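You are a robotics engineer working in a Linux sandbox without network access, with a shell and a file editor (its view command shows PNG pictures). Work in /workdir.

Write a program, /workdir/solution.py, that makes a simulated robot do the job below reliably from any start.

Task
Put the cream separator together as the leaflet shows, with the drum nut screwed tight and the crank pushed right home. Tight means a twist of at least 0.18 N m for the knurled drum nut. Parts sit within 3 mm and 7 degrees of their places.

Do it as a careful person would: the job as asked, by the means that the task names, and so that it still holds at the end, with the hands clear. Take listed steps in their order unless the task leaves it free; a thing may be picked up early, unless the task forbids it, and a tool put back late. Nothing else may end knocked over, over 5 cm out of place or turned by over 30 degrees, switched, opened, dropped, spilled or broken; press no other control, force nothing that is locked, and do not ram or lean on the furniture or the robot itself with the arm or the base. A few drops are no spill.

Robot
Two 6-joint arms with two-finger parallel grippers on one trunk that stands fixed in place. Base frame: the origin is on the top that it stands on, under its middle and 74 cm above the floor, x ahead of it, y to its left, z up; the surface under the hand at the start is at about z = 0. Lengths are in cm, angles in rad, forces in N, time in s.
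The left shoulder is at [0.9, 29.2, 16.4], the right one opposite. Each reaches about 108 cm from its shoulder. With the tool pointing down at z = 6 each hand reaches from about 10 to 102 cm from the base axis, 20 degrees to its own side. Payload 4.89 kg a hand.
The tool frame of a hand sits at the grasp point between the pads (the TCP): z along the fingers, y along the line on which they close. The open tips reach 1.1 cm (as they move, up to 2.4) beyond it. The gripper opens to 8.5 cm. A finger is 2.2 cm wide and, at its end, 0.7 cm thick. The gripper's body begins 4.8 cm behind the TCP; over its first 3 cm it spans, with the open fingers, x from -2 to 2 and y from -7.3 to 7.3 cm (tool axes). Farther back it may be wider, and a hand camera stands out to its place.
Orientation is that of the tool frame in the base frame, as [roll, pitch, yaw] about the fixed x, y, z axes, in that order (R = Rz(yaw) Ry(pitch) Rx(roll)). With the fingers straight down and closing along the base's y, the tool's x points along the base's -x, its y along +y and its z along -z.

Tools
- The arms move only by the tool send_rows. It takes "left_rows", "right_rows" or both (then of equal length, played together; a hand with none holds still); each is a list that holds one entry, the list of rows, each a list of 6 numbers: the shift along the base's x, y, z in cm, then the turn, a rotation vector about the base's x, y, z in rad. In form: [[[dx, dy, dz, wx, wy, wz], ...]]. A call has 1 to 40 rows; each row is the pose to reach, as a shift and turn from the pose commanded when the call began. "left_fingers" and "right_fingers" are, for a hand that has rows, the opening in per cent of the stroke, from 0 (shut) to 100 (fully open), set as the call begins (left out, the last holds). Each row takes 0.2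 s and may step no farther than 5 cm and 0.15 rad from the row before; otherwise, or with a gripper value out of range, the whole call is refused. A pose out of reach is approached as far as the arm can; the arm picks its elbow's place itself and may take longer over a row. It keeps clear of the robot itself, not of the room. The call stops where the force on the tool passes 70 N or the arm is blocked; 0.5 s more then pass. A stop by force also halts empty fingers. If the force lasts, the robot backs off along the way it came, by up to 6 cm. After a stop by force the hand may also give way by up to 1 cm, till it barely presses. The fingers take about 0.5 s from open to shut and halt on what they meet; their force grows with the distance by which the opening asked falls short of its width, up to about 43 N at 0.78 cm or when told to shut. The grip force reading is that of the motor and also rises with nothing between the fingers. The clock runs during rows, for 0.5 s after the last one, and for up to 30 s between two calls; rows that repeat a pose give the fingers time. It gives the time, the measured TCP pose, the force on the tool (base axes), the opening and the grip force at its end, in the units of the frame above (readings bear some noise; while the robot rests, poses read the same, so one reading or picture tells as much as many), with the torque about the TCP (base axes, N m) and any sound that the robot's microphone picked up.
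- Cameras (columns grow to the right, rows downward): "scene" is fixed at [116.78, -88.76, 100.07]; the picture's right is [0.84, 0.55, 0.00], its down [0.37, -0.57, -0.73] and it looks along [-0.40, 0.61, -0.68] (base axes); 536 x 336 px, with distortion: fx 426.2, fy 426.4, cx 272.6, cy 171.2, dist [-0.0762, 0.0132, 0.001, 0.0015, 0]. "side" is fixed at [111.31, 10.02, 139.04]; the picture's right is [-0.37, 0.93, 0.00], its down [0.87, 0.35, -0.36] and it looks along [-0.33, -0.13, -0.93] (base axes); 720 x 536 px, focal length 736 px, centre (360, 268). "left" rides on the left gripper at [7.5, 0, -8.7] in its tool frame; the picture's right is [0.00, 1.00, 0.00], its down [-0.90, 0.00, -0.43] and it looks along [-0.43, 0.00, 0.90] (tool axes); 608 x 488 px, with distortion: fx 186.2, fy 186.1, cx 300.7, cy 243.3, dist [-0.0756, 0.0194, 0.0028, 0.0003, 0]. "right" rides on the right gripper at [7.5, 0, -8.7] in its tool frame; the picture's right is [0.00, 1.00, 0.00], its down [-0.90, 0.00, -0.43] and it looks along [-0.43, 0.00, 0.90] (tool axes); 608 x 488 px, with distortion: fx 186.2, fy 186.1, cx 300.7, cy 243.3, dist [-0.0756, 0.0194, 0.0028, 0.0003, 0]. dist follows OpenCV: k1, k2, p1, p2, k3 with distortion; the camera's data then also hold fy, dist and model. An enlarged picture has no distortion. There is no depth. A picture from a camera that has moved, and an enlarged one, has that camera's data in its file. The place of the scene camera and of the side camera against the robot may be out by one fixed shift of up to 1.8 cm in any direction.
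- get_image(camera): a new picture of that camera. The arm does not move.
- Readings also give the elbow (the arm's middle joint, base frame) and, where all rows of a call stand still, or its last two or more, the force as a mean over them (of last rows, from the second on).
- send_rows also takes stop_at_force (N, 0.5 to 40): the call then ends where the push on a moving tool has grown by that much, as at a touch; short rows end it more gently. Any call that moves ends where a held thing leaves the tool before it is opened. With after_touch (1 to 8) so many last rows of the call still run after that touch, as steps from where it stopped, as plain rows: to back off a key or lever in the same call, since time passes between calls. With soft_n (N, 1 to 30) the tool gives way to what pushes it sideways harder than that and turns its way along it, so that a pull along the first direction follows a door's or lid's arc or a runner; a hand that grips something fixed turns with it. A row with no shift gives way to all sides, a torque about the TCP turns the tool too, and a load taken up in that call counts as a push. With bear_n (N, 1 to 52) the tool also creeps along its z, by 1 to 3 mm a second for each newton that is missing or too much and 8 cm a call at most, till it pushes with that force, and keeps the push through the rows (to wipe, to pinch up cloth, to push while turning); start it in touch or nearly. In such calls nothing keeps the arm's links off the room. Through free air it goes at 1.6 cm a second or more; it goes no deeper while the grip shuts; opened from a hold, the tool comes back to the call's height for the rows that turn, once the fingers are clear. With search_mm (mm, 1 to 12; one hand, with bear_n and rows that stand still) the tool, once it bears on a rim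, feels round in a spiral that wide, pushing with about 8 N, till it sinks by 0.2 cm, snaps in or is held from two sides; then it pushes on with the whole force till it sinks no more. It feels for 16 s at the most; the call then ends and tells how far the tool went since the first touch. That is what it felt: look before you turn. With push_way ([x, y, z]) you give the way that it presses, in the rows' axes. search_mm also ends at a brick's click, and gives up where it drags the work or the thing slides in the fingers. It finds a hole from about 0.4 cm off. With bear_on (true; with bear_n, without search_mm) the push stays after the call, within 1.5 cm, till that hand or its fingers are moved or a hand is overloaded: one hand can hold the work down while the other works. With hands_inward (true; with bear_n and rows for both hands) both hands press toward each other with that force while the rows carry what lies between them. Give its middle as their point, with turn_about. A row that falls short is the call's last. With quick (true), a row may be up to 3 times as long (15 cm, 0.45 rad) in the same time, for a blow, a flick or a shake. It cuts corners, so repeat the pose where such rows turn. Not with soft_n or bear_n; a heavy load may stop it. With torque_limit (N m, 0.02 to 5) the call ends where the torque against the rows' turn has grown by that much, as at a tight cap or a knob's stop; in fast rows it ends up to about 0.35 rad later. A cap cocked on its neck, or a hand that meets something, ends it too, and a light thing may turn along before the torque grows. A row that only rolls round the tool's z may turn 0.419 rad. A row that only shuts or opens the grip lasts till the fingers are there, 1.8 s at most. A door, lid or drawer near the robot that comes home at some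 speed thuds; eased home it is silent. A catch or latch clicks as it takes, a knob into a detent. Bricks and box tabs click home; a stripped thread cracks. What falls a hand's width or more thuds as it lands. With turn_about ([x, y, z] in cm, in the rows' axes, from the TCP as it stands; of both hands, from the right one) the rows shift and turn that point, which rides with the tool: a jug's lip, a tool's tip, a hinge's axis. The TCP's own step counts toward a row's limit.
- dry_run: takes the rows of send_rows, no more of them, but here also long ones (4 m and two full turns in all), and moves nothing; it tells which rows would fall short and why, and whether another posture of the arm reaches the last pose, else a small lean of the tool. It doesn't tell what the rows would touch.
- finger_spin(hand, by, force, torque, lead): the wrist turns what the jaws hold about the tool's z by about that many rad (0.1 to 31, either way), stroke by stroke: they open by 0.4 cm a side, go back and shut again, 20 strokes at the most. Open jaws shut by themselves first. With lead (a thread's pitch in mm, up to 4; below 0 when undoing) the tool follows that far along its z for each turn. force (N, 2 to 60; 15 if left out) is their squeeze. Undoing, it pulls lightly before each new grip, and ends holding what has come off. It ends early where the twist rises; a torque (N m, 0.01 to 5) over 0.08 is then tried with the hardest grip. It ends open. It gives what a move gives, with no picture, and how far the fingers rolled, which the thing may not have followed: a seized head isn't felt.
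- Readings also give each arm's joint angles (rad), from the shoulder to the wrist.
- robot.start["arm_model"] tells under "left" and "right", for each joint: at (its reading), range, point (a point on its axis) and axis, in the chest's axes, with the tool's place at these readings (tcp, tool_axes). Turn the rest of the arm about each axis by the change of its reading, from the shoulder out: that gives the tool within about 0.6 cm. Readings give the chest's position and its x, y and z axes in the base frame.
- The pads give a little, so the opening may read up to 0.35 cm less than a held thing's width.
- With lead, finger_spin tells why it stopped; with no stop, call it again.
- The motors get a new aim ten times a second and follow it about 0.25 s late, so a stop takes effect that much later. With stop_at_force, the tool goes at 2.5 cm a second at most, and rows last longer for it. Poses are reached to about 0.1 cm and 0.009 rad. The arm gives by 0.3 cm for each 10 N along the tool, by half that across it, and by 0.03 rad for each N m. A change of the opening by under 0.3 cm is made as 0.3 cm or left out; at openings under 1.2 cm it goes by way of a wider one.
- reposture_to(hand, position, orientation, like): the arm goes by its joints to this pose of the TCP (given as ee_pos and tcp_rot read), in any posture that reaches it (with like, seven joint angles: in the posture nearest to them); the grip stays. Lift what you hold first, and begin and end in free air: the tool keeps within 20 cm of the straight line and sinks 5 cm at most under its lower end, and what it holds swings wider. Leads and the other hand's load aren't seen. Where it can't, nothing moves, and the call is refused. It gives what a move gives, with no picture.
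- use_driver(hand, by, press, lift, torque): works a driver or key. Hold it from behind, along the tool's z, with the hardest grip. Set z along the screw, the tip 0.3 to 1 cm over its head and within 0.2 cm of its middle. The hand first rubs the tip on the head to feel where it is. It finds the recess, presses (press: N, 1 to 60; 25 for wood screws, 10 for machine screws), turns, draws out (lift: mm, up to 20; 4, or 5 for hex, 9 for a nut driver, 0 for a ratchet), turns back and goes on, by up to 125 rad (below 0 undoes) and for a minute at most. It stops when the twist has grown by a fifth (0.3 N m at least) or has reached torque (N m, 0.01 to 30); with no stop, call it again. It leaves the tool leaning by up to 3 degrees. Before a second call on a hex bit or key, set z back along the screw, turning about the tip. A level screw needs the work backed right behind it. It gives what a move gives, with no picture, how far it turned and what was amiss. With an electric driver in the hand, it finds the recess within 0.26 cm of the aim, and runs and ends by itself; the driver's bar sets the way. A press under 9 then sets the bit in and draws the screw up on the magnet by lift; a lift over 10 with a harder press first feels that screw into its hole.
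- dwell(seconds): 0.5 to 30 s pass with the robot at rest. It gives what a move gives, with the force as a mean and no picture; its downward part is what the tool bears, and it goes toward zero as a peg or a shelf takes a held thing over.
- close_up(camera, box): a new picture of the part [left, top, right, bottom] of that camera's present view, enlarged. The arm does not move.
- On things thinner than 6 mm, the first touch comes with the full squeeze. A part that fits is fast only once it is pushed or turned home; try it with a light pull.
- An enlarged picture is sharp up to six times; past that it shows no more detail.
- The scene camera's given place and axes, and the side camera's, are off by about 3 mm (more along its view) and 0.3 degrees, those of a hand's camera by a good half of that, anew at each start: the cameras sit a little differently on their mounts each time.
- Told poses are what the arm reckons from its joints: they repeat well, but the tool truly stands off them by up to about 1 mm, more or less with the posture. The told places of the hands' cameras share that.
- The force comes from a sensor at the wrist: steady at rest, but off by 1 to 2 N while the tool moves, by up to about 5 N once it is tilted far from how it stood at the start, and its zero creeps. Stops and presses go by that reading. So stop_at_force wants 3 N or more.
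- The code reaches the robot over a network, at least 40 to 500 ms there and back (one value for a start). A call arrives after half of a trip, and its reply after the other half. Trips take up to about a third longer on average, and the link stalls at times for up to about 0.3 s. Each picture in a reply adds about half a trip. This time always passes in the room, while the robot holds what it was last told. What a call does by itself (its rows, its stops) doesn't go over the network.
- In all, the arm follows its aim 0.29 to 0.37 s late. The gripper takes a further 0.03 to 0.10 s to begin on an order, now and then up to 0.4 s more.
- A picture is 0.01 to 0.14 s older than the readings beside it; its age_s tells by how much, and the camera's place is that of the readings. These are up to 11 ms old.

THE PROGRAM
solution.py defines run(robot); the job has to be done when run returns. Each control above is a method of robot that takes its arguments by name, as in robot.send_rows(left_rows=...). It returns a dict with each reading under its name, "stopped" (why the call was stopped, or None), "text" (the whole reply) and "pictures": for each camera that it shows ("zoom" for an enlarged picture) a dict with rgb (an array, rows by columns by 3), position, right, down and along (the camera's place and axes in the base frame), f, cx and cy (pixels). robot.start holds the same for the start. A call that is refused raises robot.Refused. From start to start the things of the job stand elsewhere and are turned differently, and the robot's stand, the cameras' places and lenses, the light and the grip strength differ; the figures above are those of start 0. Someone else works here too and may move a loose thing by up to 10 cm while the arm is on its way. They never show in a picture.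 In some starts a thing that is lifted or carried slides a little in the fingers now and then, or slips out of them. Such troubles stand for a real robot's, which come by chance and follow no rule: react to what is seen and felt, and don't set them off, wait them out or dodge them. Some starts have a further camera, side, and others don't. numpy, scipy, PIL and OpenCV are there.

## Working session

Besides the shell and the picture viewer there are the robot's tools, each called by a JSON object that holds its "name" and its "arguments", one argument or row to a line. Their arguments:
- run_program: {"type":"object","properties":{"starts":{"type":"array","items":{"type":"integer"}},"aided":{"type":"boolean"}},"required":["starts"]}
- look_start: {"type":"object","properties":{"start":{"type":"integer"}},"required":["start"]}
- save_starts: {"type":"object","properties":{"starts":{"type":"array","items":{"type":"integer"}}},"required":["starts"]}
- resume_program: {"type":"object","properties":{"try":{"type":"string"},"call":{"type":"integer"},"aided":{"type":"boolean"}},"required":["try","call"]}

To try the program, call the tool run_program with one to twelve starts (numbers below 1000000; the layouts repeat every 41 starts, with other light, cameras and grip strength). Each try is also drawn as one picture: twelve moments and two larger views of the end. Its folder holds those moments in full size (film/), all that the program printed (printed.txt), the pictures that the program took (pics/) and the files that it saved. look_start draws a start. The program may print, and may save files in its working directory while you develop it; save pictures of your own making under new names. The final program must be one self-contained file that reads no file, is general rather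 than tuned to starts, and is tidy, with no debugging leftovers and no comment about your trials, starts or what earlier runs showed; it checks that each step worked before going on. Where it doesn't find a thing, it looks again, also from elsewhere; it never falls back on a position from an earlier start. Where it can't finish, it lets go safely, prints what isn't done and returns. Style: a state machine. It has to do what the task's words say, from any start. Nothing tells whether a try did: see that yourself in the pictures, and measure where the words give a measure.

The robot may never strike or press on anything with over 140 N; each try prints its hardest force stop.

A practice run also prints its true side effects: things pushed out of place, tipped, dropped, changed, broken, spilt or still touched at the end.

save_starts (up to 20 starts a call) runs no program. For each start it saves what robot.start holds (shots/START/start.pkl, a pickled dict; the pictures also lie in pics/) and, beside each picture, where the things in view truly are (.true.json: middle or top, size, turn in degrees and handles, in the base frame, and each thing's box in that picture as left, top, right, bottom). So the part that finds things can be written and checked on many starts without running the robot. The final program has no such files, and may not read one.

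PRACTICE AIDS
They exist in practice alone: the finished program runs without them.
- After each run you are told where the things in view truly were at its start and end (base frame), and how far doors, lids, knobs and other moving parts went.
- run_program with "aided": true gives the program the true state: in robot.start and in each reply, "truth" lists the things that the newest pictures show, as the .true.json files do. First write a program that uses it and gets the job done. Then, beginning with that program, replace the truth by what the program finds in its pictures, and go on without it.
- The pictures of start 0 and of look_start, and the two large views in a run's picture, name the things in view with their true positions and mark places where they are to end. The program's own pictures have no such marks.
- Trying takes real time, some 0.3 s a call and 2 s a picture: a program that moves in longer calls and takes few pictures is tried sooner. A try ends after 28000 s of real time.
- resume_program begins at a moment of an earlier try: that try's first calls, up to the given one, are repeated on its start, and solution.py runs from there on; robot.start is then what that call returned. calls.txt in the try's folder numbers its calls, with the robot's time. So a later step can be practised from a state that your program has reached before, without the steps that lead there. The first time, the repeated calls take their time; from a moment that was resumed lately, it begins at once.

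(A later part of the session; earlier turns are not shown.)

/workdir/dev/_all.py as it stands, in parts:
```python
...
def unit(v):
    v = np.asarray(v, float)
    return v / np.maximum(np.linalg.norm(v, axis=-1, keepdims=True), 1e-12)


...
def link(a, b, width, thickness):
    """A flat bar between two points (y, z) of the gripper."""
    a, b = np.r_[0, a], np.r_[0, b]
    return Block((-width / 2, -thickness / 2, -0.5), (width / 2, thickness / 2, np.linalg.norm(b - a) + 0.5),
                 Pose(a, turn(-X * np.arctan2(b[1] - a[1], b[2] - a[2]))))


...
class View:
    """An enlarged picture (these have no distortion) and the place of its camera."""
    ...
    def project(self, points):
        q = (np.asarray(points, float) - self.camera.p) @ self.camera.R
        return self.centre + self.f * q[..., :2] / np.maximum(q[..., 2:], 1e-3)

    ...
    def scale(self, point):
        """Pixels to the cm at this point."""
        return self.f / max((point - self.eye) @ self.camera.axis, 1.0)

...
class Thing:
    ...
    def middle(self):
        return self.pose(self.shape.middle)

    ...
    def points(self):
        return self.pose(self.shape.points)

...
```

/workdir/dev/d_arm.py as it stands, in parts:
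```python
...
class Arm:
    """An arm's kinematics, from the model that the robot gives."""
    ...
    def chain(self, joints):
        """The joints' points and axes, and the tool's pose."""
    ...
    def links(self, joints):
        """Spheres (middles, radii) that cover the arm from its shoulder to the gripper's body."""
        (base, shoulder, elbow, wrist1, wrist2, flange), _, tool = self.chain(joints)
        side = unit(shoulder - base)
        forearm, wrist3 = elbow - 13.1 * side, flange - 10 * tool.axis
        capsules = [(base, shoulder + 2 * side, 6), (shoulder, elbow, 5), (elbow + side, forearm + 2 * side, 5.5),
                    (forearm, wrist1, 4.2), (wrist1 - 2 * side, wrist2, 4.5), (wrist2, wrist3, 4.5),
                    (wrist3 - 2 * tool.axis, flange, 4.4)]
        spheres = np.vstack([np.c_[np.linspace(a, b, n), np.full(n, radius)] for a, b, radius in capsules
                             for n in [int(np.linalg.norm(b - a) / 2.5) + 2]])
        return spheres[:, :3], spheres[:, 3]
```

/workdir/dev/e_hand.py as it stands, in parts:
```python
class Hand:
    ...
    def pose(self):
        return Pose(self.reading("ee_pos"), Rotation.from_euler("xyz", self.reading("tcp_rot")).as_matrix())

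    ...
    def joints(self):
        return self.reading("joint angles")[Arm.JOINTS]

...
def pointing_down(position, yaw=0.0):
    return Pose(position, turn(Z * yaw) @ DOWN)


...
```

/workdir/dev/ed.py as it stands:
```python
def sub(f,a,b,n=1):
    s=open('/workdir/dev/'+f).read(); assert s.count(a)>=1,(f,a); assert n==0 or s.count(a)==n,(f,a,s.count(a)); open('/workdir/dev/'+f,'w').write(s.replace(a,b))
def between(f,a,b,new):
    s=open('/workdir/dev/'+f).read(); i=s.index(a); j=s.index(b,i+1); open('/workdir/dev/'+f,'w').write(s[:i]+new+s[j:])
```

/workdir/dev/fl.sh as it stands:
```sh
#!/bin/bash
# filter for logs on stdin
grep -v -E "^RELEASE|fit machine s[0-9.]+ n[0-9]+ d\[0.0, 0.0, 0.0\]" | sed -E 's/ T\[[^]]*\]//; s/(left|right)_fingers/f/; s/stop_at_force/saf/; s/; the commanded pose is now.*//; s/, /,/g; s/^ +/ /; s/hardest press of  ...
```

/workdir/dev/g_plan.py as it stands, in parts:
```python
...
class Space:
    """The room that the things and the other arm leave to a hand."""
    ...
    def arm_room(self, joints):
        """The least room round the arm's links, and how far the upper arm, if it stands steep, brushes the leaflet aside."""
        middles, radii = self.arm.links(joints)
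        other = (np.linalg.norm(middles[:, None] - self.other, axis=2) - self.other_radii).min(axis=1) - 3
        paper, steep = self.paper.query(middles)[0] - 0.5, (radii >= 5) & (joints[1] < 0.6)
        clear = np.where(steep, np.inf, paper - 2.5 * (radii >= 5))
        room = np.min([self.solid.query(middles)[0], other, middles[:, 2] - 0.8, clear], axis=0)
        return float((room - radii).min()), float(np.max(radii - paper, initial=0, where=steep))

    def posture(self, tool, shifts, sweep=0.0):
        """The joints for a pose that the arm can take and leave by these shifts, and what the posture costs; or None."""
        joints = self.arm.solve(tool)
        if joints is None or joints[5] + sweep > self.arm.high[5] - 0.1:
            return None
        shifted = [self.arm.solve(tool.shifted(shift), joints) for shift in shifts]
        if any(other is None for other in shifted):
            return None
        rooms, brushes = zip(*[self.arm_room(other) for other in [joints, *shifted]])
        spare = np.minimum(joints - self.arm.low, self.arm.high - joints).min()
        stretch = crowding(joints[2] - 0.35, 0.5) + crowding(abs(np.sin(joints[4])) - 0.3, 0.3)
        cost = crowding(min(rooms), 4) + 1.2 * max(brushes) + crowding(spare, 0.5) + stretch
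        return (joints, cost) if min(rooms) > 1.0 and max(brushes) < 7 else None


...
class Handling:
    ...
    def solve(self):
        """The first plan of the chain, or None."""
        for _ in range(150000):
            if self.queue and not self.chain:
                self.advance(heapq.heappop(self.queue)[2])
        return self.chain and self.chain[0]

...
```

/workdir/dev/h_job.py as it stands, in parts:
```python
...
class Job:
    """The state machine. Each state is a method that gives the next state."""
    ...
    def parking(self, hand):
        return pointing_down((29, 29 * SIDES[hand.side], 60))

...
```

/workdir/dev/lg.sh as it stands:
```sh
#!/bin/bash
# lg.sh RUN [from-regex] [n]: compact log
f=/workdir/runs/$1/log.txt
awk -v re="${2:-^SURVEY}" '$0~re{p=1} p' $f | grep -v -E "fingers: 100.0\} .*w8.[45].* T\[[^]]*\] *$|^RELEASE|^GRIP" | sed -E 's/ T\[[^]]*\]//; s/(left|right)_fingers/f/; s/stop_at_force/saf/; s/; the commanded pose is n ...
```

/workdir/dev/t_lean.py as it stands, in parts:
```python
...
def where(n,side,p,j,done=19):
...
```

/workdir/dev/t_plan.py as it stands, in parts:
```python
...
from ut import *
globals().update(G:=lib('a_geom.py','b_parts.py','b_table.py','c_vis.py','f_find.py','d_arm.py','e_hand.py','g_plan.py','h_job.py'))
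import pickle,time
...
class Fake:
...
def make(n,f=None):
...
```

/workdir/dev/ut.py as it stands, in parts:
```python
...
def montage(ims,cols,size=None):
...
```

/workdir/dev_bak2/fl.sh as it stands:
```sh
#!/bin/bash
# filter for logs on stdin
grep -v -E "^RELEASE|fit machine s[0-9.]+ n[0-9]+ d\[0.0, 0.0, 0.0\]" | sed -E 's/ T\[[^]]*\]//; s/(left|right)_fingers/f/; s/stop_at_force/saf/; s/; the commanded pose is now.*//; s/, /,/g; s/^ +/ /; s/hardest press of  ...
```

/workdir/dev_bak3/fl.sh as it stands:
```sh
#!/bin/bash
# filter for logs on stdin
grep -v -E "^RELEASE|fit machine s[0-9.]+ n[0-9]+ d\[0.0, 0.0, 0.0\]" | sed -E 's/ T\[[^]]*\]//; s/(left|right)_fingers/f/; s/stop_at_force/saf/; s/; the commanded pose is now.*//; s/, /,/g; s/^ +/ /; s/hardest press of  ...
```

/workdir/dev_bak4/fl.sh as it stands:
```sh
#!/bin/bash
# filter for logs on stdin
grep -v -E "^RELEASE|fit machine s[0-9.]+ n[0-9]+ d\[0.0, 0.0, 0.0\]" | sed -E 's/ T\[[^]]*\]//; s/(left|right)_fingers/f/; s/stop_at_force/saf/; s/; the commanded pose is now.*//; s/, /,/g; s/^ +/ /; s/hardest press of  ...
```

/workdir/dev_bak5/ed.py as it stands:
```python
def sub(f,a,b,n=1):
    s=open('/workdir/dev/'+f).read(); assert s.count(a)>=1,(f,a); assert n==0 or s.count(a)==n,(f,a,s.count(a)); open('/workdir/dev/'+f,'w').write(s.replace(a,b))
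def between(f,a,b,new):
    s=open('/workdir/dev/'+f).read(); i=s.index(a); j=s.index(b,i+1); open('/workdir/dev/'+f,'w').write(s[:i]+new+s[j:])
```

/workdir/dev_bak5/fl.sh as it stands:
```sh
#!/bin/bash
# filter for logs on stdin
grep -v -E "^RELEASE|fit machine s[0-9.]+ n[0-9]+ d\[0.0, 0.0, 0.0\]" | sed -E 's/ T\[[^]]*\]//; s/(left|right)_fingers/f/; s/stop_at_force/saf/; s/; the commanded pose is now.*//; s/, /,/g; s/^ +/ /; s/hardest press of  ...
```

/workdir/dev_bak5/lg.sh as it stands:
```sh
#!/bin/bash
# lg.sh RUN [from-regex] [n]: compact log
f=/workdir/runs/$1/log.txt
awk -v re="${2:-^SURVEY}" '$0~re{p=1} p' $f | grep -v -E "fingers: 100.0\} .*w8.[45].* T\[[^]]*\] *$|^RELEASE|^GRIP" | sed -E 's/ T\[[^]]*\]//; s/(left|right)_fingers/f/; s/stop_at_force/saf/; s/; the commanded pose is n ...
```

View /tmp/leaf.png

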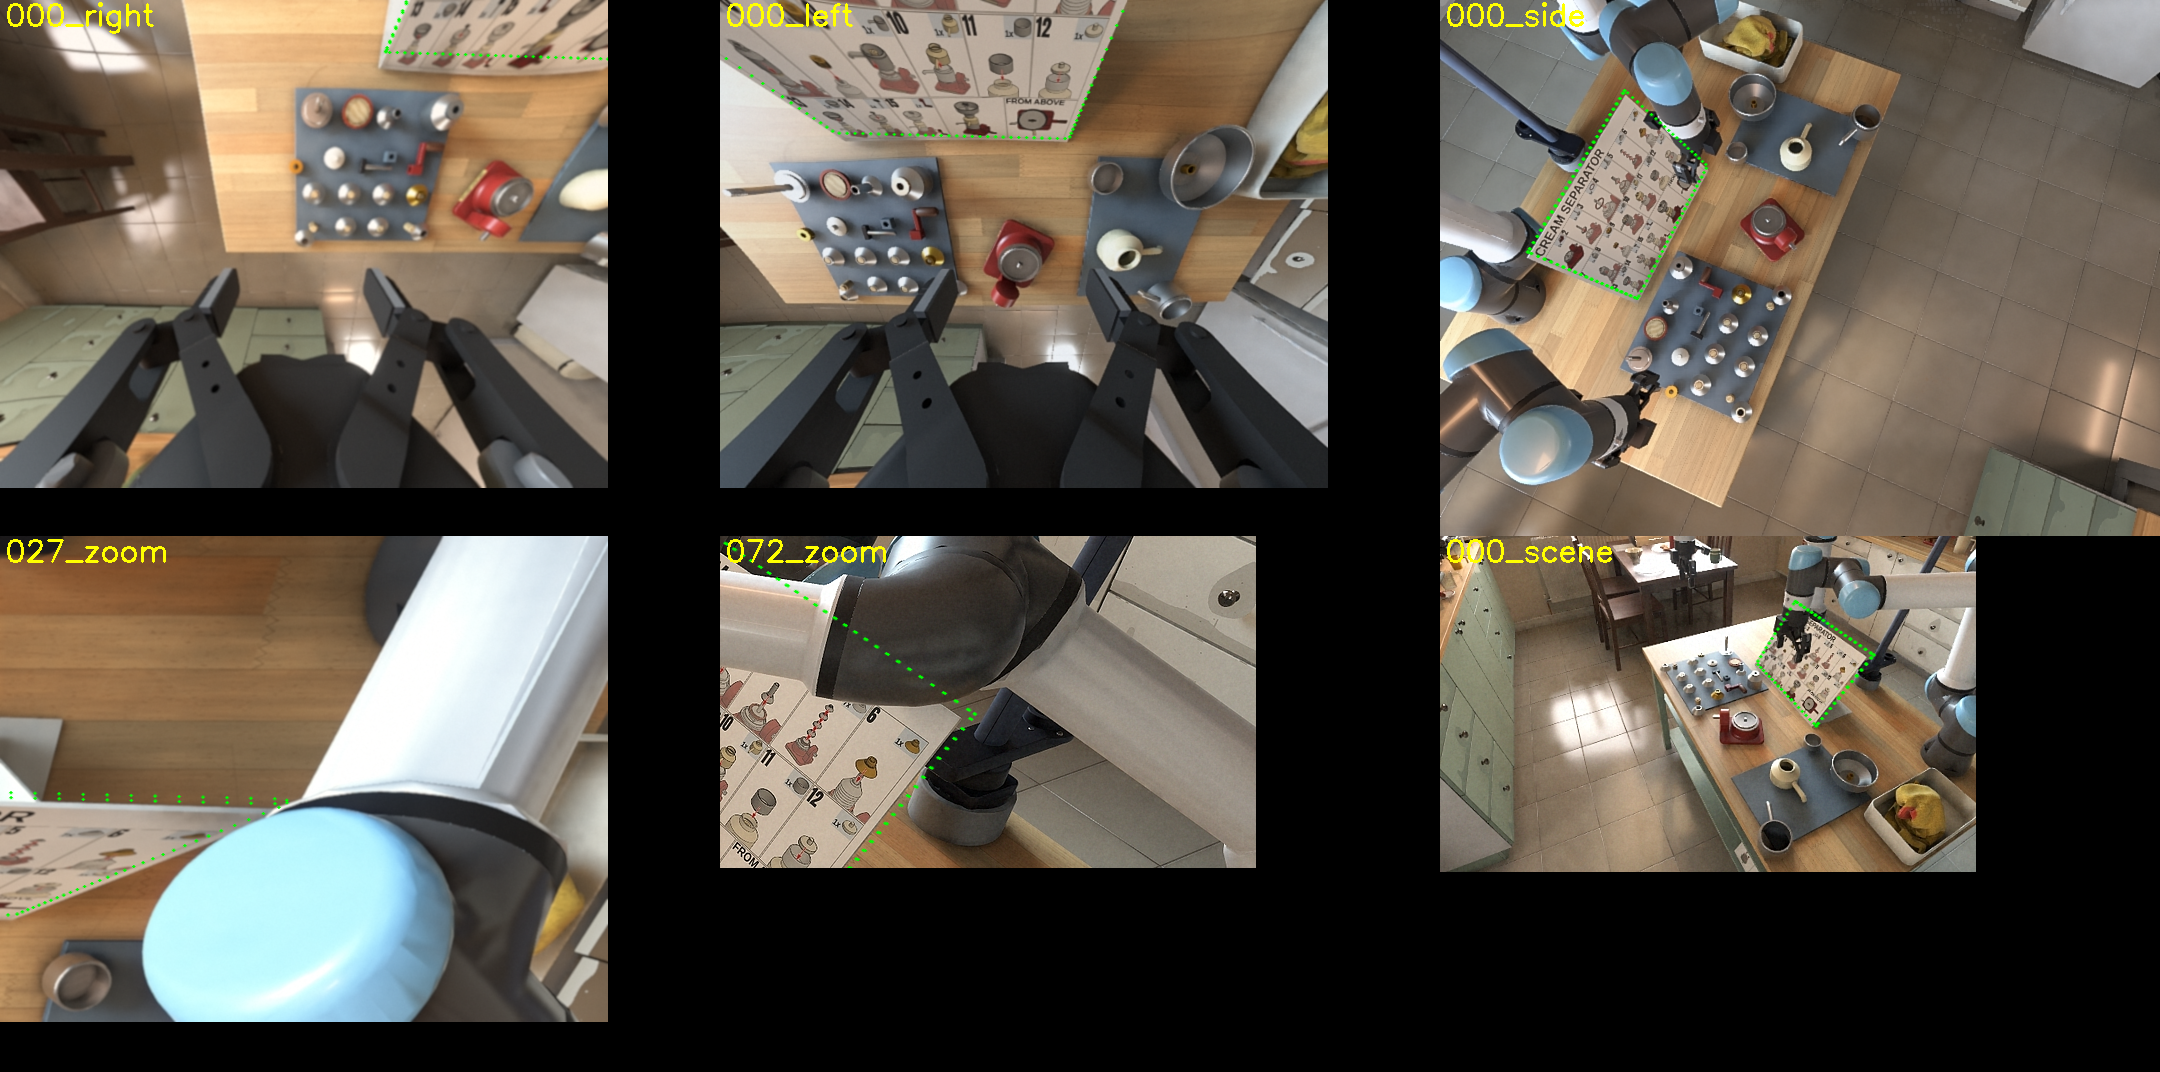

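```bash
cd /workdir/dev; cat > t_w9.py <<'E'
from t_plan import *
np.set_printoptions(precision=1,suppress=True,linewidth=150)
D={9:[('L',.6,1.12,1),('L',.75,1.1,1),('L',.9,1.12,1),('L',.3,1.27,0),('R',.4,.97,1),('R',.1,.82,1)],
   5:[('L',.3,1.03,1),('L',0,1.27,0),('L',0,1.0,0),('R',.4,.85,1),('R',.1,1.27,0),('R',.1,1.0,0)]}
for n,cs in D.items():
    J=make(n,f'/workdir/runs/039_start{n}/found.pkl'); L=[t for t in J.fixtures if t.part is leaflet][0]
    print(n,L.pose.p,np.degrees(L.pose.yaw),[ (h.arm.points[0],h.arm.home) for h in J.hands])
    for s,j0,j1,c in cs:
        h=J.hands[s=='L']; j=h.arm.home.copy(); j[:2]=j0,j1
        P=h.arm.chain(j)[0]; a=unit(P[2]-P[1]); lat=unit(P[1]-P[0]); dn=np.cross(a,lat); dn*=-np.sign(dn[2])
        F=np.c_[a,lat,dn]
        sg=1 if s=='L' else -1
        top=lambda y:(L.pose(np.array([-15.1,y*sg,26.15]))-P[1])@F
        print(s,j0,j1,c,'corner',top(21),'10 in',top(11),'elbow',(P[2]-P[1])@F)
E
python3 t_w9.py
```

```text
9 [ 36.9 -10.2   0. ] -1.2677311247839917 [(array([  6. , -42. ,  16.4]), array([-0.3,  0.1,  1.4,  1.5,  1.6, -0.3])), (array([ 6. , 42. , 16.4]), array([0.5, 0.2, 1.5, 1.7, 1.6, 0.5]))]
L 0.6 1.12 1 corner [29.8  2.5  4.5] 10 in [32.1 10.9  6.7] elbow [ 44.5 -13.1   0. ]
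L 0.75 1.1 1 corner [32.9 -2.3  6. ] 10 in [36.4  5.2  8.9] elbow [ 44.5 -13.1   0. ]
L 0.9 1.12 1 corner [35.7 -7.3  5.9] 10 in [40.4 -0.9  9.1] elbow [ 44.5 -13.1   0. ]
L 0.3 1.27 0 corner [22.  10.9 -1.9] 10 in [21.7 20.5 -1.1] elbow [ 44.5 -13.1   0. ]
R 0.4 0.97 1 corner [22.6 -9.5  2.3] 10 in [23.1 -0.4  4.5] elbow [ 44.5 -13.1   0. ]
R 0.1 0.82 1 corner [19.  -4.2  3.8] 10 in [16.9  5.7  4.6] elbow [ 44.5 -13.1  -0. ]
5 [32.2 -1.1  0. ] -0.3066097283812935 [(array([  6. , -42. ,  16.4]), array([-0.4,  0. ,  1.6,  1.6,  1.6, -0.4])), (array([ 6. , 42. , 16.4]), array([0.4, 0.1, 1.5, 1.5, 1.6, 0.4]))]
L 0.3 1.03 1 corner [17.8  3.9  0.5] 10 in [17.4 13.5  1.9] elbow [ 44.5 -13.1  -0. ]
L 0 1.27 0 corner [10.6  8.2 -5.7] 10 in [ 7.6 18.2 -5.7] elbow [ 44.5 -13.1  -0. ]
L 0 1.0 0 corner [11.7  8.2 -2. ] 10 in [ 8.7 18.2 -2.1] elbow [ 44.5 -13.1  -0. ]
R 0.4 0.85 1 corner [18.9  0.3  4.3] 10 in [19.1  9.5  6.8] elbow [ 44.5 -13.1  -0. ]
R 0.1 1.27 0 corner [13.1  5.  -5.2] 10 in [11.2 14.9 -4.9] elbow [ 44.5 -13.1  -0. ]
R 0.1 1.0 0 corner [14.   5.  -1.2] 10 in [11.9 14.9 -0.6] elbow [ 44.5 -13.1   0. ]
```

```bash
cd /workdir/dev; python3 - <<'E'
from ed import *
sub('d_arm.py','''        forearm, wrist3 = elbow - 13.1 * side, flange - 10 * tool.axis
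        capsules = [(base, shoulder + 2 * side, 6), (shoulder, elbow, 5), (elbow + side, forearm + 2 * side, 5.5),
                    (forearm, wrist1, 4.2), (wrist1 - 2 * side, wrist2, 4.5), (wrist2, wrist3, 4.5),
''','''        upper, wrist3 = elbow + 13.1 * side, flange - 10 * tool.axis
        capsules = [(base, shoulder + 2 * side, 6), (shoulder, upper, 5), (upper + 2 * side, elbow + 2 * side, 6),
                    (elbow, wrist1, 4.2), (wrist1 - 2 * side, wrist2, 4.5), (wrist2, wrist3, 4.5),
''')
E
cat > t_armov.py <<'E'
from t_plan import *
ims=[]
for n,cam in ((9,'side'),(0,'side'),(9,'scene'),(0,'scene')):
    J=Job(Fake(n)); v=View(J.link.robot.start['pictures'][cam]); k=1 if cam=='side' else 1.35
    im=cv2.resize(v.rgb[:,:,::-1],None,fx=k,fy=k)
    for h in J.hands:
        for m,r in zip(*h.arm.links(h.joints)):
            u,w=v.project(m)*k; cv2.circle(im,(int(u),int(w)),int(r*v.scale(m)*k),(0,255,0),1,cv2.LINE_AA)
    ims.append(im)
cv2.imwrite('/tmp/a.png',montage(ims,2))
E
python3 t_armov.py
```

```text
(no output)
```

View /tmp/a.png

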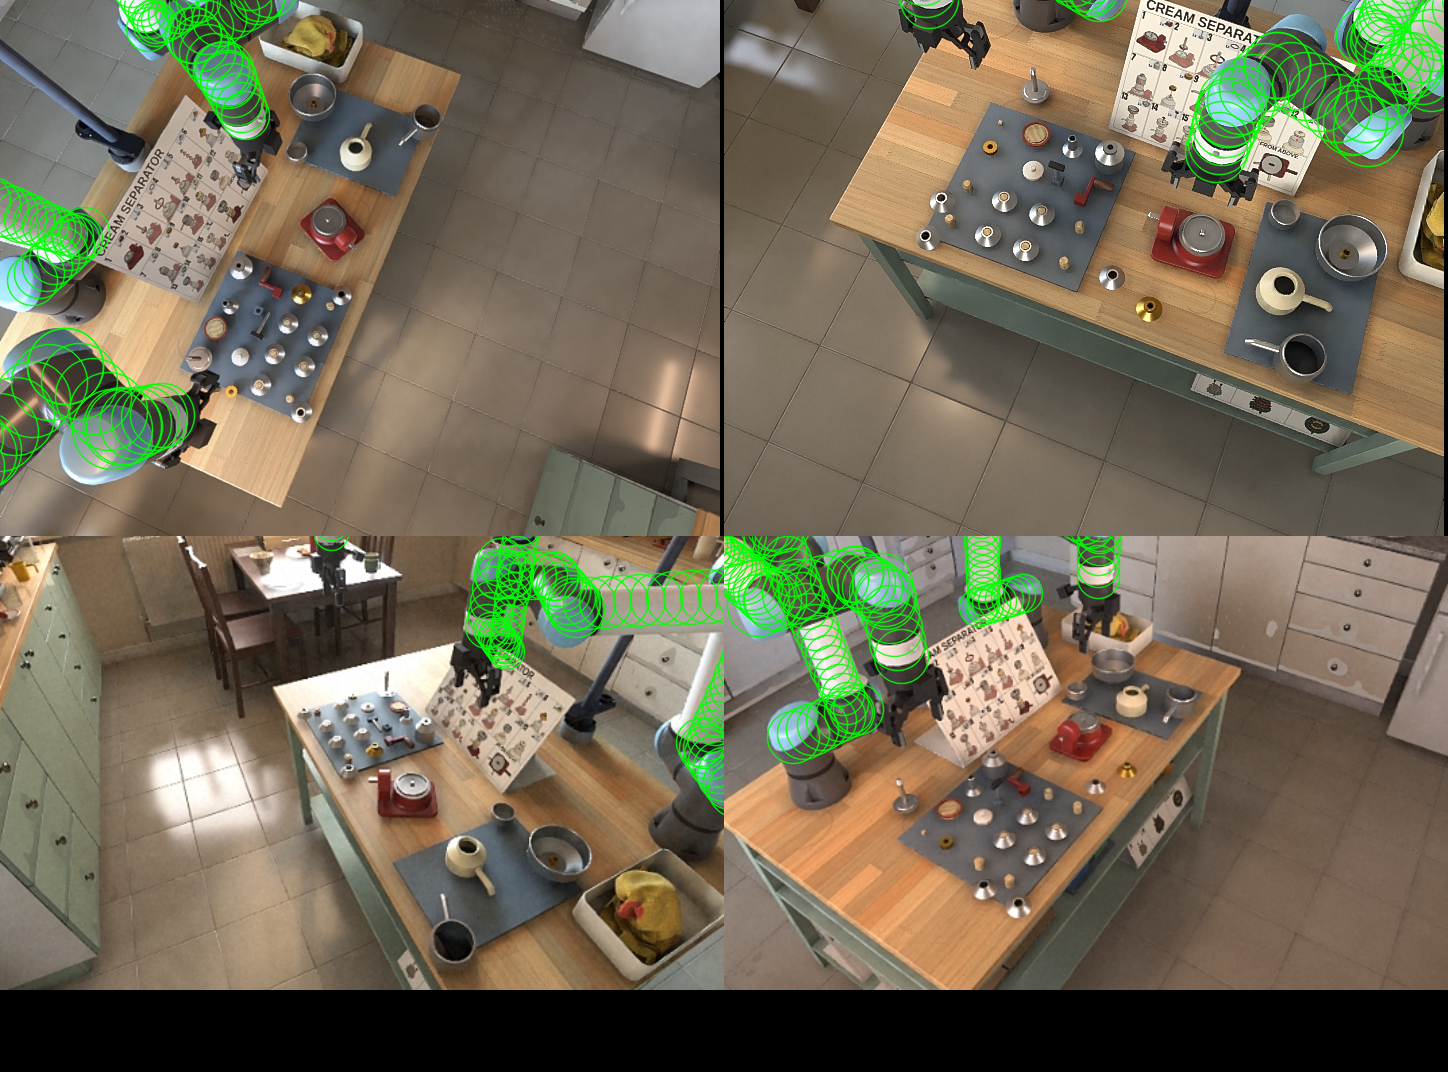

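```bash
cd /workdir/dev; python3 - <<'E'
from ed import *
sub('d_arm.py','''(wrist1 - 2 * side, wrist2, 4.5), (wrist2, wrist3, 4.5),
                    (wrist3 - 2 * tool.axis, flange, 4.4)]''','''(wrist1 - 2 * side, wrist2, 4.5), (wrist2 + 0.2 * (wrist2 - wrist3), wrist3, 4.5),
                    (wrist3 - 2 * tool.axis, flange, 4.4)]''')
sub('g_plan.py','''        paper, steep = self.paper.query(middles)[0] - 0.5, (radii >= 5) & (joints[1] < 0.6)
        clear = np.where(steep, np.inf, paper - 2.5 * (radii >= 5))
''','''        paper, steep = self.paper.query(middles)[0] - 0.5, (radii >= 5) & (joints[1] < 0.75)
        clear = np.where(steep, np.inf, paper)
''')
E
for n in 1 2 4 5 6 8 9 10 11 14; do cp /workdir/runs/039_start$n/found.pkl /workdir/surveys/${n}_f39.pkl; done; ls /workdir/surveys
cat > t_brush.py <<'E'
from t_plan import *
for n in [0,3,7,12,13,20,21,25,28,31,34,38,1,2,4,5,6,8,9,10,11,14]:
    f=f'/workdir/surveys/{n}_f39.pkl'; J=make(n,f if os.path.exists(f) else None)
    L=[t for t in J.fixtures if t.part is leaflet][0]; out=[]
    sps=[Space(h,o.arm,o.arm.solve(J.parking(o)),[L]) for h,o in (J.hands,J.hands[::-1])]
    def f(h,sp,P):
        j=h.arm.solve(P)
        if j is None: return None
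        r,b=sp.arm_room(j); return (b+(100 if r<1 else 0),j[1])
    for t in J.loose+[J.machine]:
        P=pointing_down(np.r_[t.middle[:2],t.top+1.5 if t is not J.machine else 10])
        v=[f(h,sp,P) for h,sp in zip(J.hands,sps)]
        best=min([x[0] for x in v if x],default=999)
        if best>0 or (t is J.machine and max(x[0] for x in v)>0): out.append('%s(%d,%d):%s'%(t.part.name[:6],*t.middle[:2],'/'.join('-' if x is None else '%.1f@%.1f'%x for x in v)))
    pk=[f(h,sp,J.parking(h))[0] for h,sp in zip(J.hands,sps)]
    print(n,'leaf',np.round(L.pose.p[:2]),'park',np.round(pk,1),' '.join(out))
E
python3 t_brush.py
```

```text
0.jpg
0.pkl
0_found.pkl
10_f39.pkl
11_f39.pkl
12.jpg
12.pkl
12_found.pkl
13.jpg
13.pkl
13_found.pkl
14_f39.pkl
1_f39.pkl
20.jpg
20.pkl
20_found.pkl
21.jpg
21.pkl
21_found.pkl
25.jpg
25.pkl
25_found.pkl
28.jpg
28.pkl
28_found.pkl
2_f39.pkl
3.jpg
3.pkl
31.jpg
31.pkl
31_found.pkl
34.jpg
34.pkl
34_found.pkl
38.jpg
38.pkl
38_found.pkl
3_found.pkl
4_f39.pkl
5_f39.pkl
6_f39.pkl
7.jpg
7.pkl
7_found.pkl
8_f39.pkl
9_f39.pkl
0 leaf [33.  5.] park [0. 0.] 
3 leaf [27. -0.] park [0. 0.] 
7 leaf [38.  7.] park [0. 0.] 
12 leaf [27.  6.] park [0. 0.] tank(37,44):-/2.4@-0.3 cream (49,37):-/1.3@0.1 steel (62,35):-/2.7@0.3
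13 leaf [28.  8.] park [0. 0.] cream (49,37):-/1.5@0.1 tank(35,43):-/2.1@-0.4 steel (58,42):-/4.0@0.3
20 leaf [37.  5.] park [0. 0.] 
21 leaf [37. -6.] park [0. 0.] 
25 leaf [28.  3.] park [0. 0.] steel (58,41):-/0.1@0.3 tank(37,44):-/1.0@-0.3
28 leaf [27.  0.] park [0. 0.] 
31 leaf [37. 13.] park [0. 0.] 
34 leaf [37.  6.] park [0. 0.] 
38 leaf [38.  2.] park [0. 0.] 
1 leaf [28. 12.] park [0. 0.] tank(37,50):-/5.2@-0.3 cream (49,42):-/4.2@0.1 steel (62,48):-/4.6@0.4
2 leaf [37. 12.] park [0. 0.] 
4 leaf [38. -4.] park [0. 0.] 
5 leaf [32. -1.] park [0. 0.] 
6 leaf [38. -3.] park [0. 0.] 
8 leaf [32.  7.] park [0. 0.] steel (63,41):-/1.2@0.4
9 leaf [ 37. -10.] park [0. 0.] cone d(73,-45):1.2@0.6/-
10 leaf [37. -8.] park [0. 0.] cone d(74,-51):0.7@0.6/-
11 leaf [32. 13.] park [0. 0.] tank(38,49):-/0.6@-0.2 steel (68,41):-/2.0@0.5
14 leaf [38. 11.] park [0. 0.] 
```

```bash
cd /workdir/dev; python3 - <<'E'
from ed import *
sub('g_plan.py','''        paper, steep = self.paper.query(middles)[0] - 0.5, (radii >= 5) & (joints[1] < 0.75)
        clear = np.where(steep, np.inf, paper)
        room = np.min([self.solid.query(middles)[0], other, middles[:, 2] - 0.8, clear], axis=0)
        return float((room - radii).min()), float(np.max(radii - paper, initial=0, where=steep))
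''','''        paper, give = self.paper.query(middles)[0] - 0.5, (radii >= 5) * np.interp(joints[1], (0.45, 0.8), (8, 0))
        room = np.min([self.solid.query(middles)[0], other, middles[:, 2] - 0.8, paper + give], axis=0)
        return float((room - radii).min()), float(np.max(radii - paper, initial=0))
''')
sub('g_plan.py','if min(rooms) > 1.0 and max(brushes) < 7 else None','if min(rooms) > 1.0 else None')
sub('g_plan.py','and how far the upper arm, if it stands steep, brushes the leaflet aside."""','and how far the upper arm, which may if it is steep, brushes the leaflet aside."""')
E
W=230 ./lg.sh 039_start9 "^CHOOSE crank" 48
```

```text
CHOOSE crank right t=1608 c537
 plan right cost 0.52 lean 45 [59.66,0.37,27.3] j [0.3,0.2,1.9,2.7,1.0,-0.6] cpu 2.4
DRAG crank right t=1608 c537
 c538  {f: 0.0} -> [50.83,-17.04,7.21] w0.00 F[0.3,-0.5,0.1]  hardest press of base,trunk or arm so far: 73 N
 c539  {saf: 3.0} -> [50.87,-16.9,5.11] w0.00 F[-0.5,-0.3,0.6]  hardest press of base,trunk or arm so far: 73 N
 c540  {bear_n: 4.0,soft_n: 8.0} -> [50.86,-12.88,5.09] w0.00 F[-0.1,-0.3,1.4]  hardest press of base,trunk or arm so far: 73 N
 c541  {} -> [50.81,-12.93,8.97] w0.00 F[0.0,-0.5,-0.8]  hardest press of base,trunk or arm so far: 73 N
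crank: there is no room to take it
HUNT crank right t=1630 c541
 c542  {f: 100.0} -> [52.9,-18.34,26.06] w8.53 F[0.0,-0.1,-0.5]  hardest press of base,trunk or arm so far: 73 N
 c544  {f: 100.0} -> [52.9,-18.38,25.99] w8.53 F[0.2,-0.4,-0.7]  hardest press of base,trunk or arm so far: 73 N
 c546  {f: 100.0} -> [52.86,-18.43,25.95] w8.53 F[0.0,-0.3,0.1]  hardest press of base,trunk or arm so far: 73 N
 locate L7 crank cpu97: [55.55,-17.91,1.5] y90 t90.4 0.51 err [0.1,0.1,-0.2] t90; [50.52,-11.3,0.73] y-90 t98.7 0.23 err [0.1,0.1,-0.6] t90
 c548  {f: 100.0} -> [53.0,-14.61,7.68] w8.53 F[0.2,-0.4,-0.2]  hardest press of base,trunk or arm so far: 73 N
 c550  {f: 100.0} -> [53.08,-14.64,7.66] w8.53 F[0.0,-0.3,-0.1]  hardest press of base,trunk or arm so far: 73 N
 c552  {f: 100.0} -> [53.08,-14.68,7.63] w8.53 F[0.3,0.0,-0.7]  hardest press of base,trunk or arm so far: 73 N
 fit crank s0.59 n884 d[-0.04,-0.0,0.25] -> [55.51,-17.92,1.76] y90 t90.2 err [0.11,0.08,-0.03] t90 #252
 fit crank s0.55 n950 d[0.0,0.0,0.0] -> [55.51,-17.92,1.76] y90 t90.2 err [0.11,0.08,-0.03] t90 #253
 fit crank s0.18 n987 d[0.25,-0.11,0.56] -> [50.77,-11.41,1.28] y-92 t98.4 err [0.2,-0.06,0.16] t90 #254
 fit crank s0.16 n993 d[0.0,0.0,0.0] -> [50.77,-11.41,1.28] y-92 t98.4 err [0.2,-0.06,0.16] t90 #255
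CHOOSE crank right t=1687 c553
 plan right cost 11.59 lean 0 [50.52,-12.52,3.44] j [0.3,0.4,2.0,2.4,1.6,1.9] cpu 4.1
APPROACH crank right t=1687 c553
 c554  {f: 35.29} -> [50.49,-12.54,8.69] w3.04 F[0.2,-0.4,-0.7]  hardest press of base,trunk or arm so far: 73 N
 fit crank s0.64 n197 d[-0.02,-0.04,-0.04] -> [55.49,-17.96,1.76] y90 t89.5 err [0.1,0.05,-0.09] t90 #256
 c556  {} -> [50.12,-16.2,8.71] w3.04 F[-0.3,-0.1,0.2]  hardest press of base,trunk or arm so far: 73 N
 fit crank s0.59 n437 d[0.01,0.02,-0.02] -> [55.5,-17.93,1.74] y90 t90.1 err [0.11,0.07,-0.04] t90 #257
 plan right cost 11.62 lean 0 [50.51,-13.52,3.43] j [0.3,0.3,2.0,2.4,1.6,1.9] cpu 4.4
 c558  {f: 35.29} -> [50.57,-13.47,6.16] w3.04 F[0.0,0.0,-0.2]  hardest press of base,trunk or arm so far: 73 N
 c559  {saf: 4.0} -> [50.51,-13.57,3.47] w3.04 F[0.2,-0.4,-0.4]  hardest press of base,trunk or arm so far: 73 N
 c560  {f: 0.0} -> [50.51,-13.56,3.48] w2.01 F[0.2,-0.5,-0.3]  hardest press of base,trunk or arm so far: 73 N
 c561  {} -> [50.46,-13.57,5.94] w2.01 F[0.6,-0.5,-1.5] load [55.45,-17.94,4.26] y90 t90.1 hardest press of base,trunk or arm so far: 73 N
CARRY crank right t=1720 c561
 plan right cost 11.62 lean 0 [50.51,-13.52,3.43] j [0.3,0.3,2.0,2.4,1.6,1.9] cpu 0.0
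SET_DOWN crank right t=1720 c561
 c562  {} -> [45.49,-21.37,5.6] w2.01 F[0.5,0.0,-1.2] load [49.83,-16.36,3.91] y-180 t90.3 hardest press of base,trunk or arm so far: 73 N
 fit crank s0.63 n142 d[0.23,0.0,-0.0] -> [50.06,-16.35,3.91] y180 t89.7 err [0.16,0.06,-0.09] t90 #258
 c564  {saf: 3.0} -> [45.51,-21.33,3.55] w2.01 F[-0.1,-0.6,-0.1] load [50.05,-16.31,1.77] y180 t89.7 hardest press of base,trunk or arm so far: 73 N
 c565  {f: 35.29} -> [45.51,-21.33,3.54] w3.04 F[-0.1,-0.5,-0.3] load [50.05,-16.31,1.76] y180 t89.7 hardest press of base,trunk or arm so far: 73 N
 c566  {} -> [45.55,-21.38,8.57] w3.04 F[-0.2,-0.6,-1.2]  hardest press of base,trunk or arm so far: 73 N
crank: put down to be taken anew
CHOOSE crank right t=1734 c566
 c567  {} -> [28.96,-28.97,59.96] w3.04 F[0.4,-0.4,-0.5]  hardest press of base,trunk or arm so far: 73 N
 plan left cost 4.44 lean 25 [48.08,-18.21,3.66] j [0.7,0.7,1.7,2.6,1.2,-0.9] cpu 2.4
APPROACH crank left t=1740 c567
 c568  {f: 18.82} -> [48.08,-15.55,9.43] w1.61 F[-0.7,1.2,0.7]  hardest press of base,trunk or arm so far: 73 N
 fit crank s0.76 n242 d[-0.3,-0.19,-0.22] -> [49.75,-16.51,1.65] y180 t89.0 err [-0.16,-0.1,-0.13] t90 #259
 c570  {} -> [44.21,-16.37,9.52] w1.61 F[0.1,0.2,1.3]  hardest press of base,trunk or arm so far: 73 N
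```

```bash
cd /workdir/dev; grep -n -B9 -A3 "c406" /workdir/runs/039_start9/log.txt | head -40 | ./fl.sh; for n in 6 8 11; do grep -B14 -m1 "seal: the fingers missed" /workdir/runs/039_start$n/log.txt | ./fl.sh; echo; done
```

```text
607-      onlook 1 [0.44,-0.65,-1.28] s0.45 n673 cpu0.2
608-      fit hood s0.69 n380 d[0.03,-0.01,0.05] -> [60.73,1.81,7.98] y-27 t0.0 err [0.04,0.01,-0.07] t0 #163
609-      fit hood s0.69 n381 d[0.03,-0.01,-0.44] -> [60.73,1.81,7.98] y-27 t0.0 err [0.04,0.01,-0.07] t0 #164
610-      fit hood s0.69 n383 d[0.03,-0.01,-0.94] -> [60.73,1.81,7.98] y-27 t0.0 err [0.04,0.01,-0.07] t0 #165
613-CHOOSE drum nut right t=1142 c405
614-      plan right cost 0.22 lean 2 [55.44,-47.57,3.46] j [-0.4,0.3,2.1,2.5,1.6,0.9] cpu 0.2
615-APPROACH drum nut right t=1142 c405
616:    c406  {f: 45.88} -> [61.04,0.68,16.52] w3.88 F[0.2,0.3,-0.7]  
617-drum nut: no way to it
618-      plan right cost 0.22 lean 2 [55.44,-47.57,3.46] j [-0.4,0.3,2.1,2.5,1.6,0.9] cpu 0.2
619:CHOOSE drum nut right t=1145 c406
620-      plan right cost 0.38 lean 2 [55.44,-47.57,3.46] j [-0.4,0.3,2.1,2.5,1.6,-2.2] cpu 0.2
621:APPROACH drum nut right t=1145 c406
622-    c407  {f: 45.88} -> [55.4,-47.44,7.75] w3.88 F[0.5,0.2,-0.5]  
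623-      fit drum nut s0.70 n168 d[0.07,0.09,0.02] -> [55.54,-47.58,0.87] y0 t0.6  #168
624-      fit drum nut s0.68 n152 d[-0.0,-0.01,0.01] -> [55.53,-47.56,0.81] y0 t0.0  #169
 c75  {saf: 4.0} -> [42.58,-38.41,4.09] w0.00 F[0.1,-0.3,-0.4]  
 c77  {f: 0.0} -> [46.6,-31.54,5.51] w0.00 F[0.2,-0.8,0.0]  
 c78  {saf: 4.0} -> [46.5,-31.54,4.61] w0.00 F[0.4,-0.2,0.1]  
 c79  {saf: 4.0} -> [46.54,-31.44,4.4] w0.00 F[0.2,-0.3,0.2]  
APPROACH seal right t=200 c80
 c81  {f: 15.29} -> [43.87,-38.01,8.93] w1.28 F[-0.2,-2.7,-1.1]  
 fit seal s0.56 n25 d[0.74,0.09,-0.13] -> [45.37,-34.71,1.57] y59 t23.6 err [0.59,0.26,-0.15] t1 #11
 fit seal s0.55 n195 d[-0.62,-0.16,-0.12] -> [44.74,-34.87,1.44] y60 t17.7 err [-0.01,0.06,-0.27] t1 #12
 plan right cost 3.98 lean 45 [42.9,-37.04,5.12] j [-0.5,0.3,2.1,1.7,1.2,0.4] cpu 4.8
GRIP seal right t=208 c84
 c85  {f: 15.29} -> [42.91,-37.02,6.54] w1.28 F[0.4,-3.6,-1.3]  
 c86  {saf: 4.0} -> [42.92,-37.03,5.12] w1.28 F[0.0,-3.6,-1.2]  
 c87  {f: 0.0} -> [42.93,-37.05,5.03] w0.00 F[0.1,-3.5,-1.2]  
 c88  {f: 15.29} -> [42.93,-37.05,5.03] w1.28 F[0.1,-3.5,-1.2]  
seal: the fingers missed it

 c76  {saf: 4.0} -> [42.36,-33.06,4.09] w0.00 F[0.4,-0.9,0.1]  
 c78  {f: 0.0} -> [38.36,-26.13,5.51] w0.00 F[0.8,0.0,0.6]  
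 c79  {saf: 4.0} -> [38.45,-26.17,4.59] w0.00 F[0.2,0.3,0.6]  
 c80  {saf: 4.0} -> [38.26,-25.95,3.7] w0.00 F[0.2,0.2,0.1]  
APPROACH seal right t=206 c81
 c82  {f: 15.29} -> [42.75,-31.79,8.9] w1.27 F[1.1,-2.2,1.0]  
 fit seal s0.65 n90 d[-0.04,-0.07,0.05] -> [40.28,-29.52,1.75] y120 t15.0 err [0.05,0.02,0.14] t16 #11
 fit seal s0.79 n183 d[-0.12,-0.02,-0.09] -> [40.17,-29.54,1.66] y120 t16.8 err [-0.08,-0.01,0.05] t16 #12
 plan right cost 5.37 lean 45 [42.63,-30.97,5.04] j [0.2,0.4,1.9,1.6,1.9,-0.4] cpu 3.6
GRIP seal right t=214 c85
 c86  {f: 15.29} -> [42.64,-30.99,6.46] w1.27 F[0.8,-2.9,1.0]  
 c87  {saf: 4.0} -> [42.65,-30.97,5.07] w1.27 F[1.2,-2.5,1.0]  
 c88  {f: 0.0} -> [42.66,-30.97,5.07] w0.00 F[1.1,-2.5,0.9]  
 c89  {f: 15.29} -> [42.66,-30.97,5.07] w1.27 F[1.1,-2.5,0.9]  
seal: the fingers missed it

 c73  {saf: 4.0} -> [41.29,-16.97,4.15] w0.00 F[0.7,0.4,-0.2]  
 c75  {f: 0.0} -> [37.17,-23.79,5.44] w0.00 F[1.1,1.1,-0.6]  
 c76  {saf: 4.0} -> [37.21,-23.8,4.61] w0.00 F[0.8,0.2,-0.1]  
 c77  {saf: 4.0} -> [37.08,-23.97,3.74] w0.00 F[0.8,0.6,0.3]  
APPROACH seal right t=199 c78
 c79  {f: 15.29} -> [41.51,-18.23,8.9] w1.28 F[0.6,-1.0,-2.4]  
 fit seal s0.62 n31 d[0.33,-0.41,-0.02] -> [39.44,-20.91,1.68] y-119 t27.4 err [0.49,-0.19,0.06] t16 #11
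 fit seal s0.51 n146 d[-0.6,0.23,-0.08] -> [38.84,-20.68,1.59] y-120 t24.5 err [-0.12,0.07,-0.02] t16 #12
 plan right cost 3.44 lean 45 [41.35,-19.61,5.3] j [-0.1,0.3,2.1,1.8,1.1,-2.6] cpu 5.0
GRIP seal right t=208 c82
 c83  {f: 15.29} -> [41.3,-19.63,6.7] w1.28 F[0.9,-0.8,-1.5]  
 c84  {saf: 4.0} -> [41.37,-19.56,5.34] w1.28 F[0.8,-0.7,-2.2]  
 c85  {f: 0.0} -> [41.37,-19.56,5.34] w0.00 F[0.7,-0.6,-2.1]  
 c86  {f: 15.29} -> [41.37,-19.56,5.33] w1.28 F[0.7,-0.6,-2.2]  
seal: the fingers missed it
```

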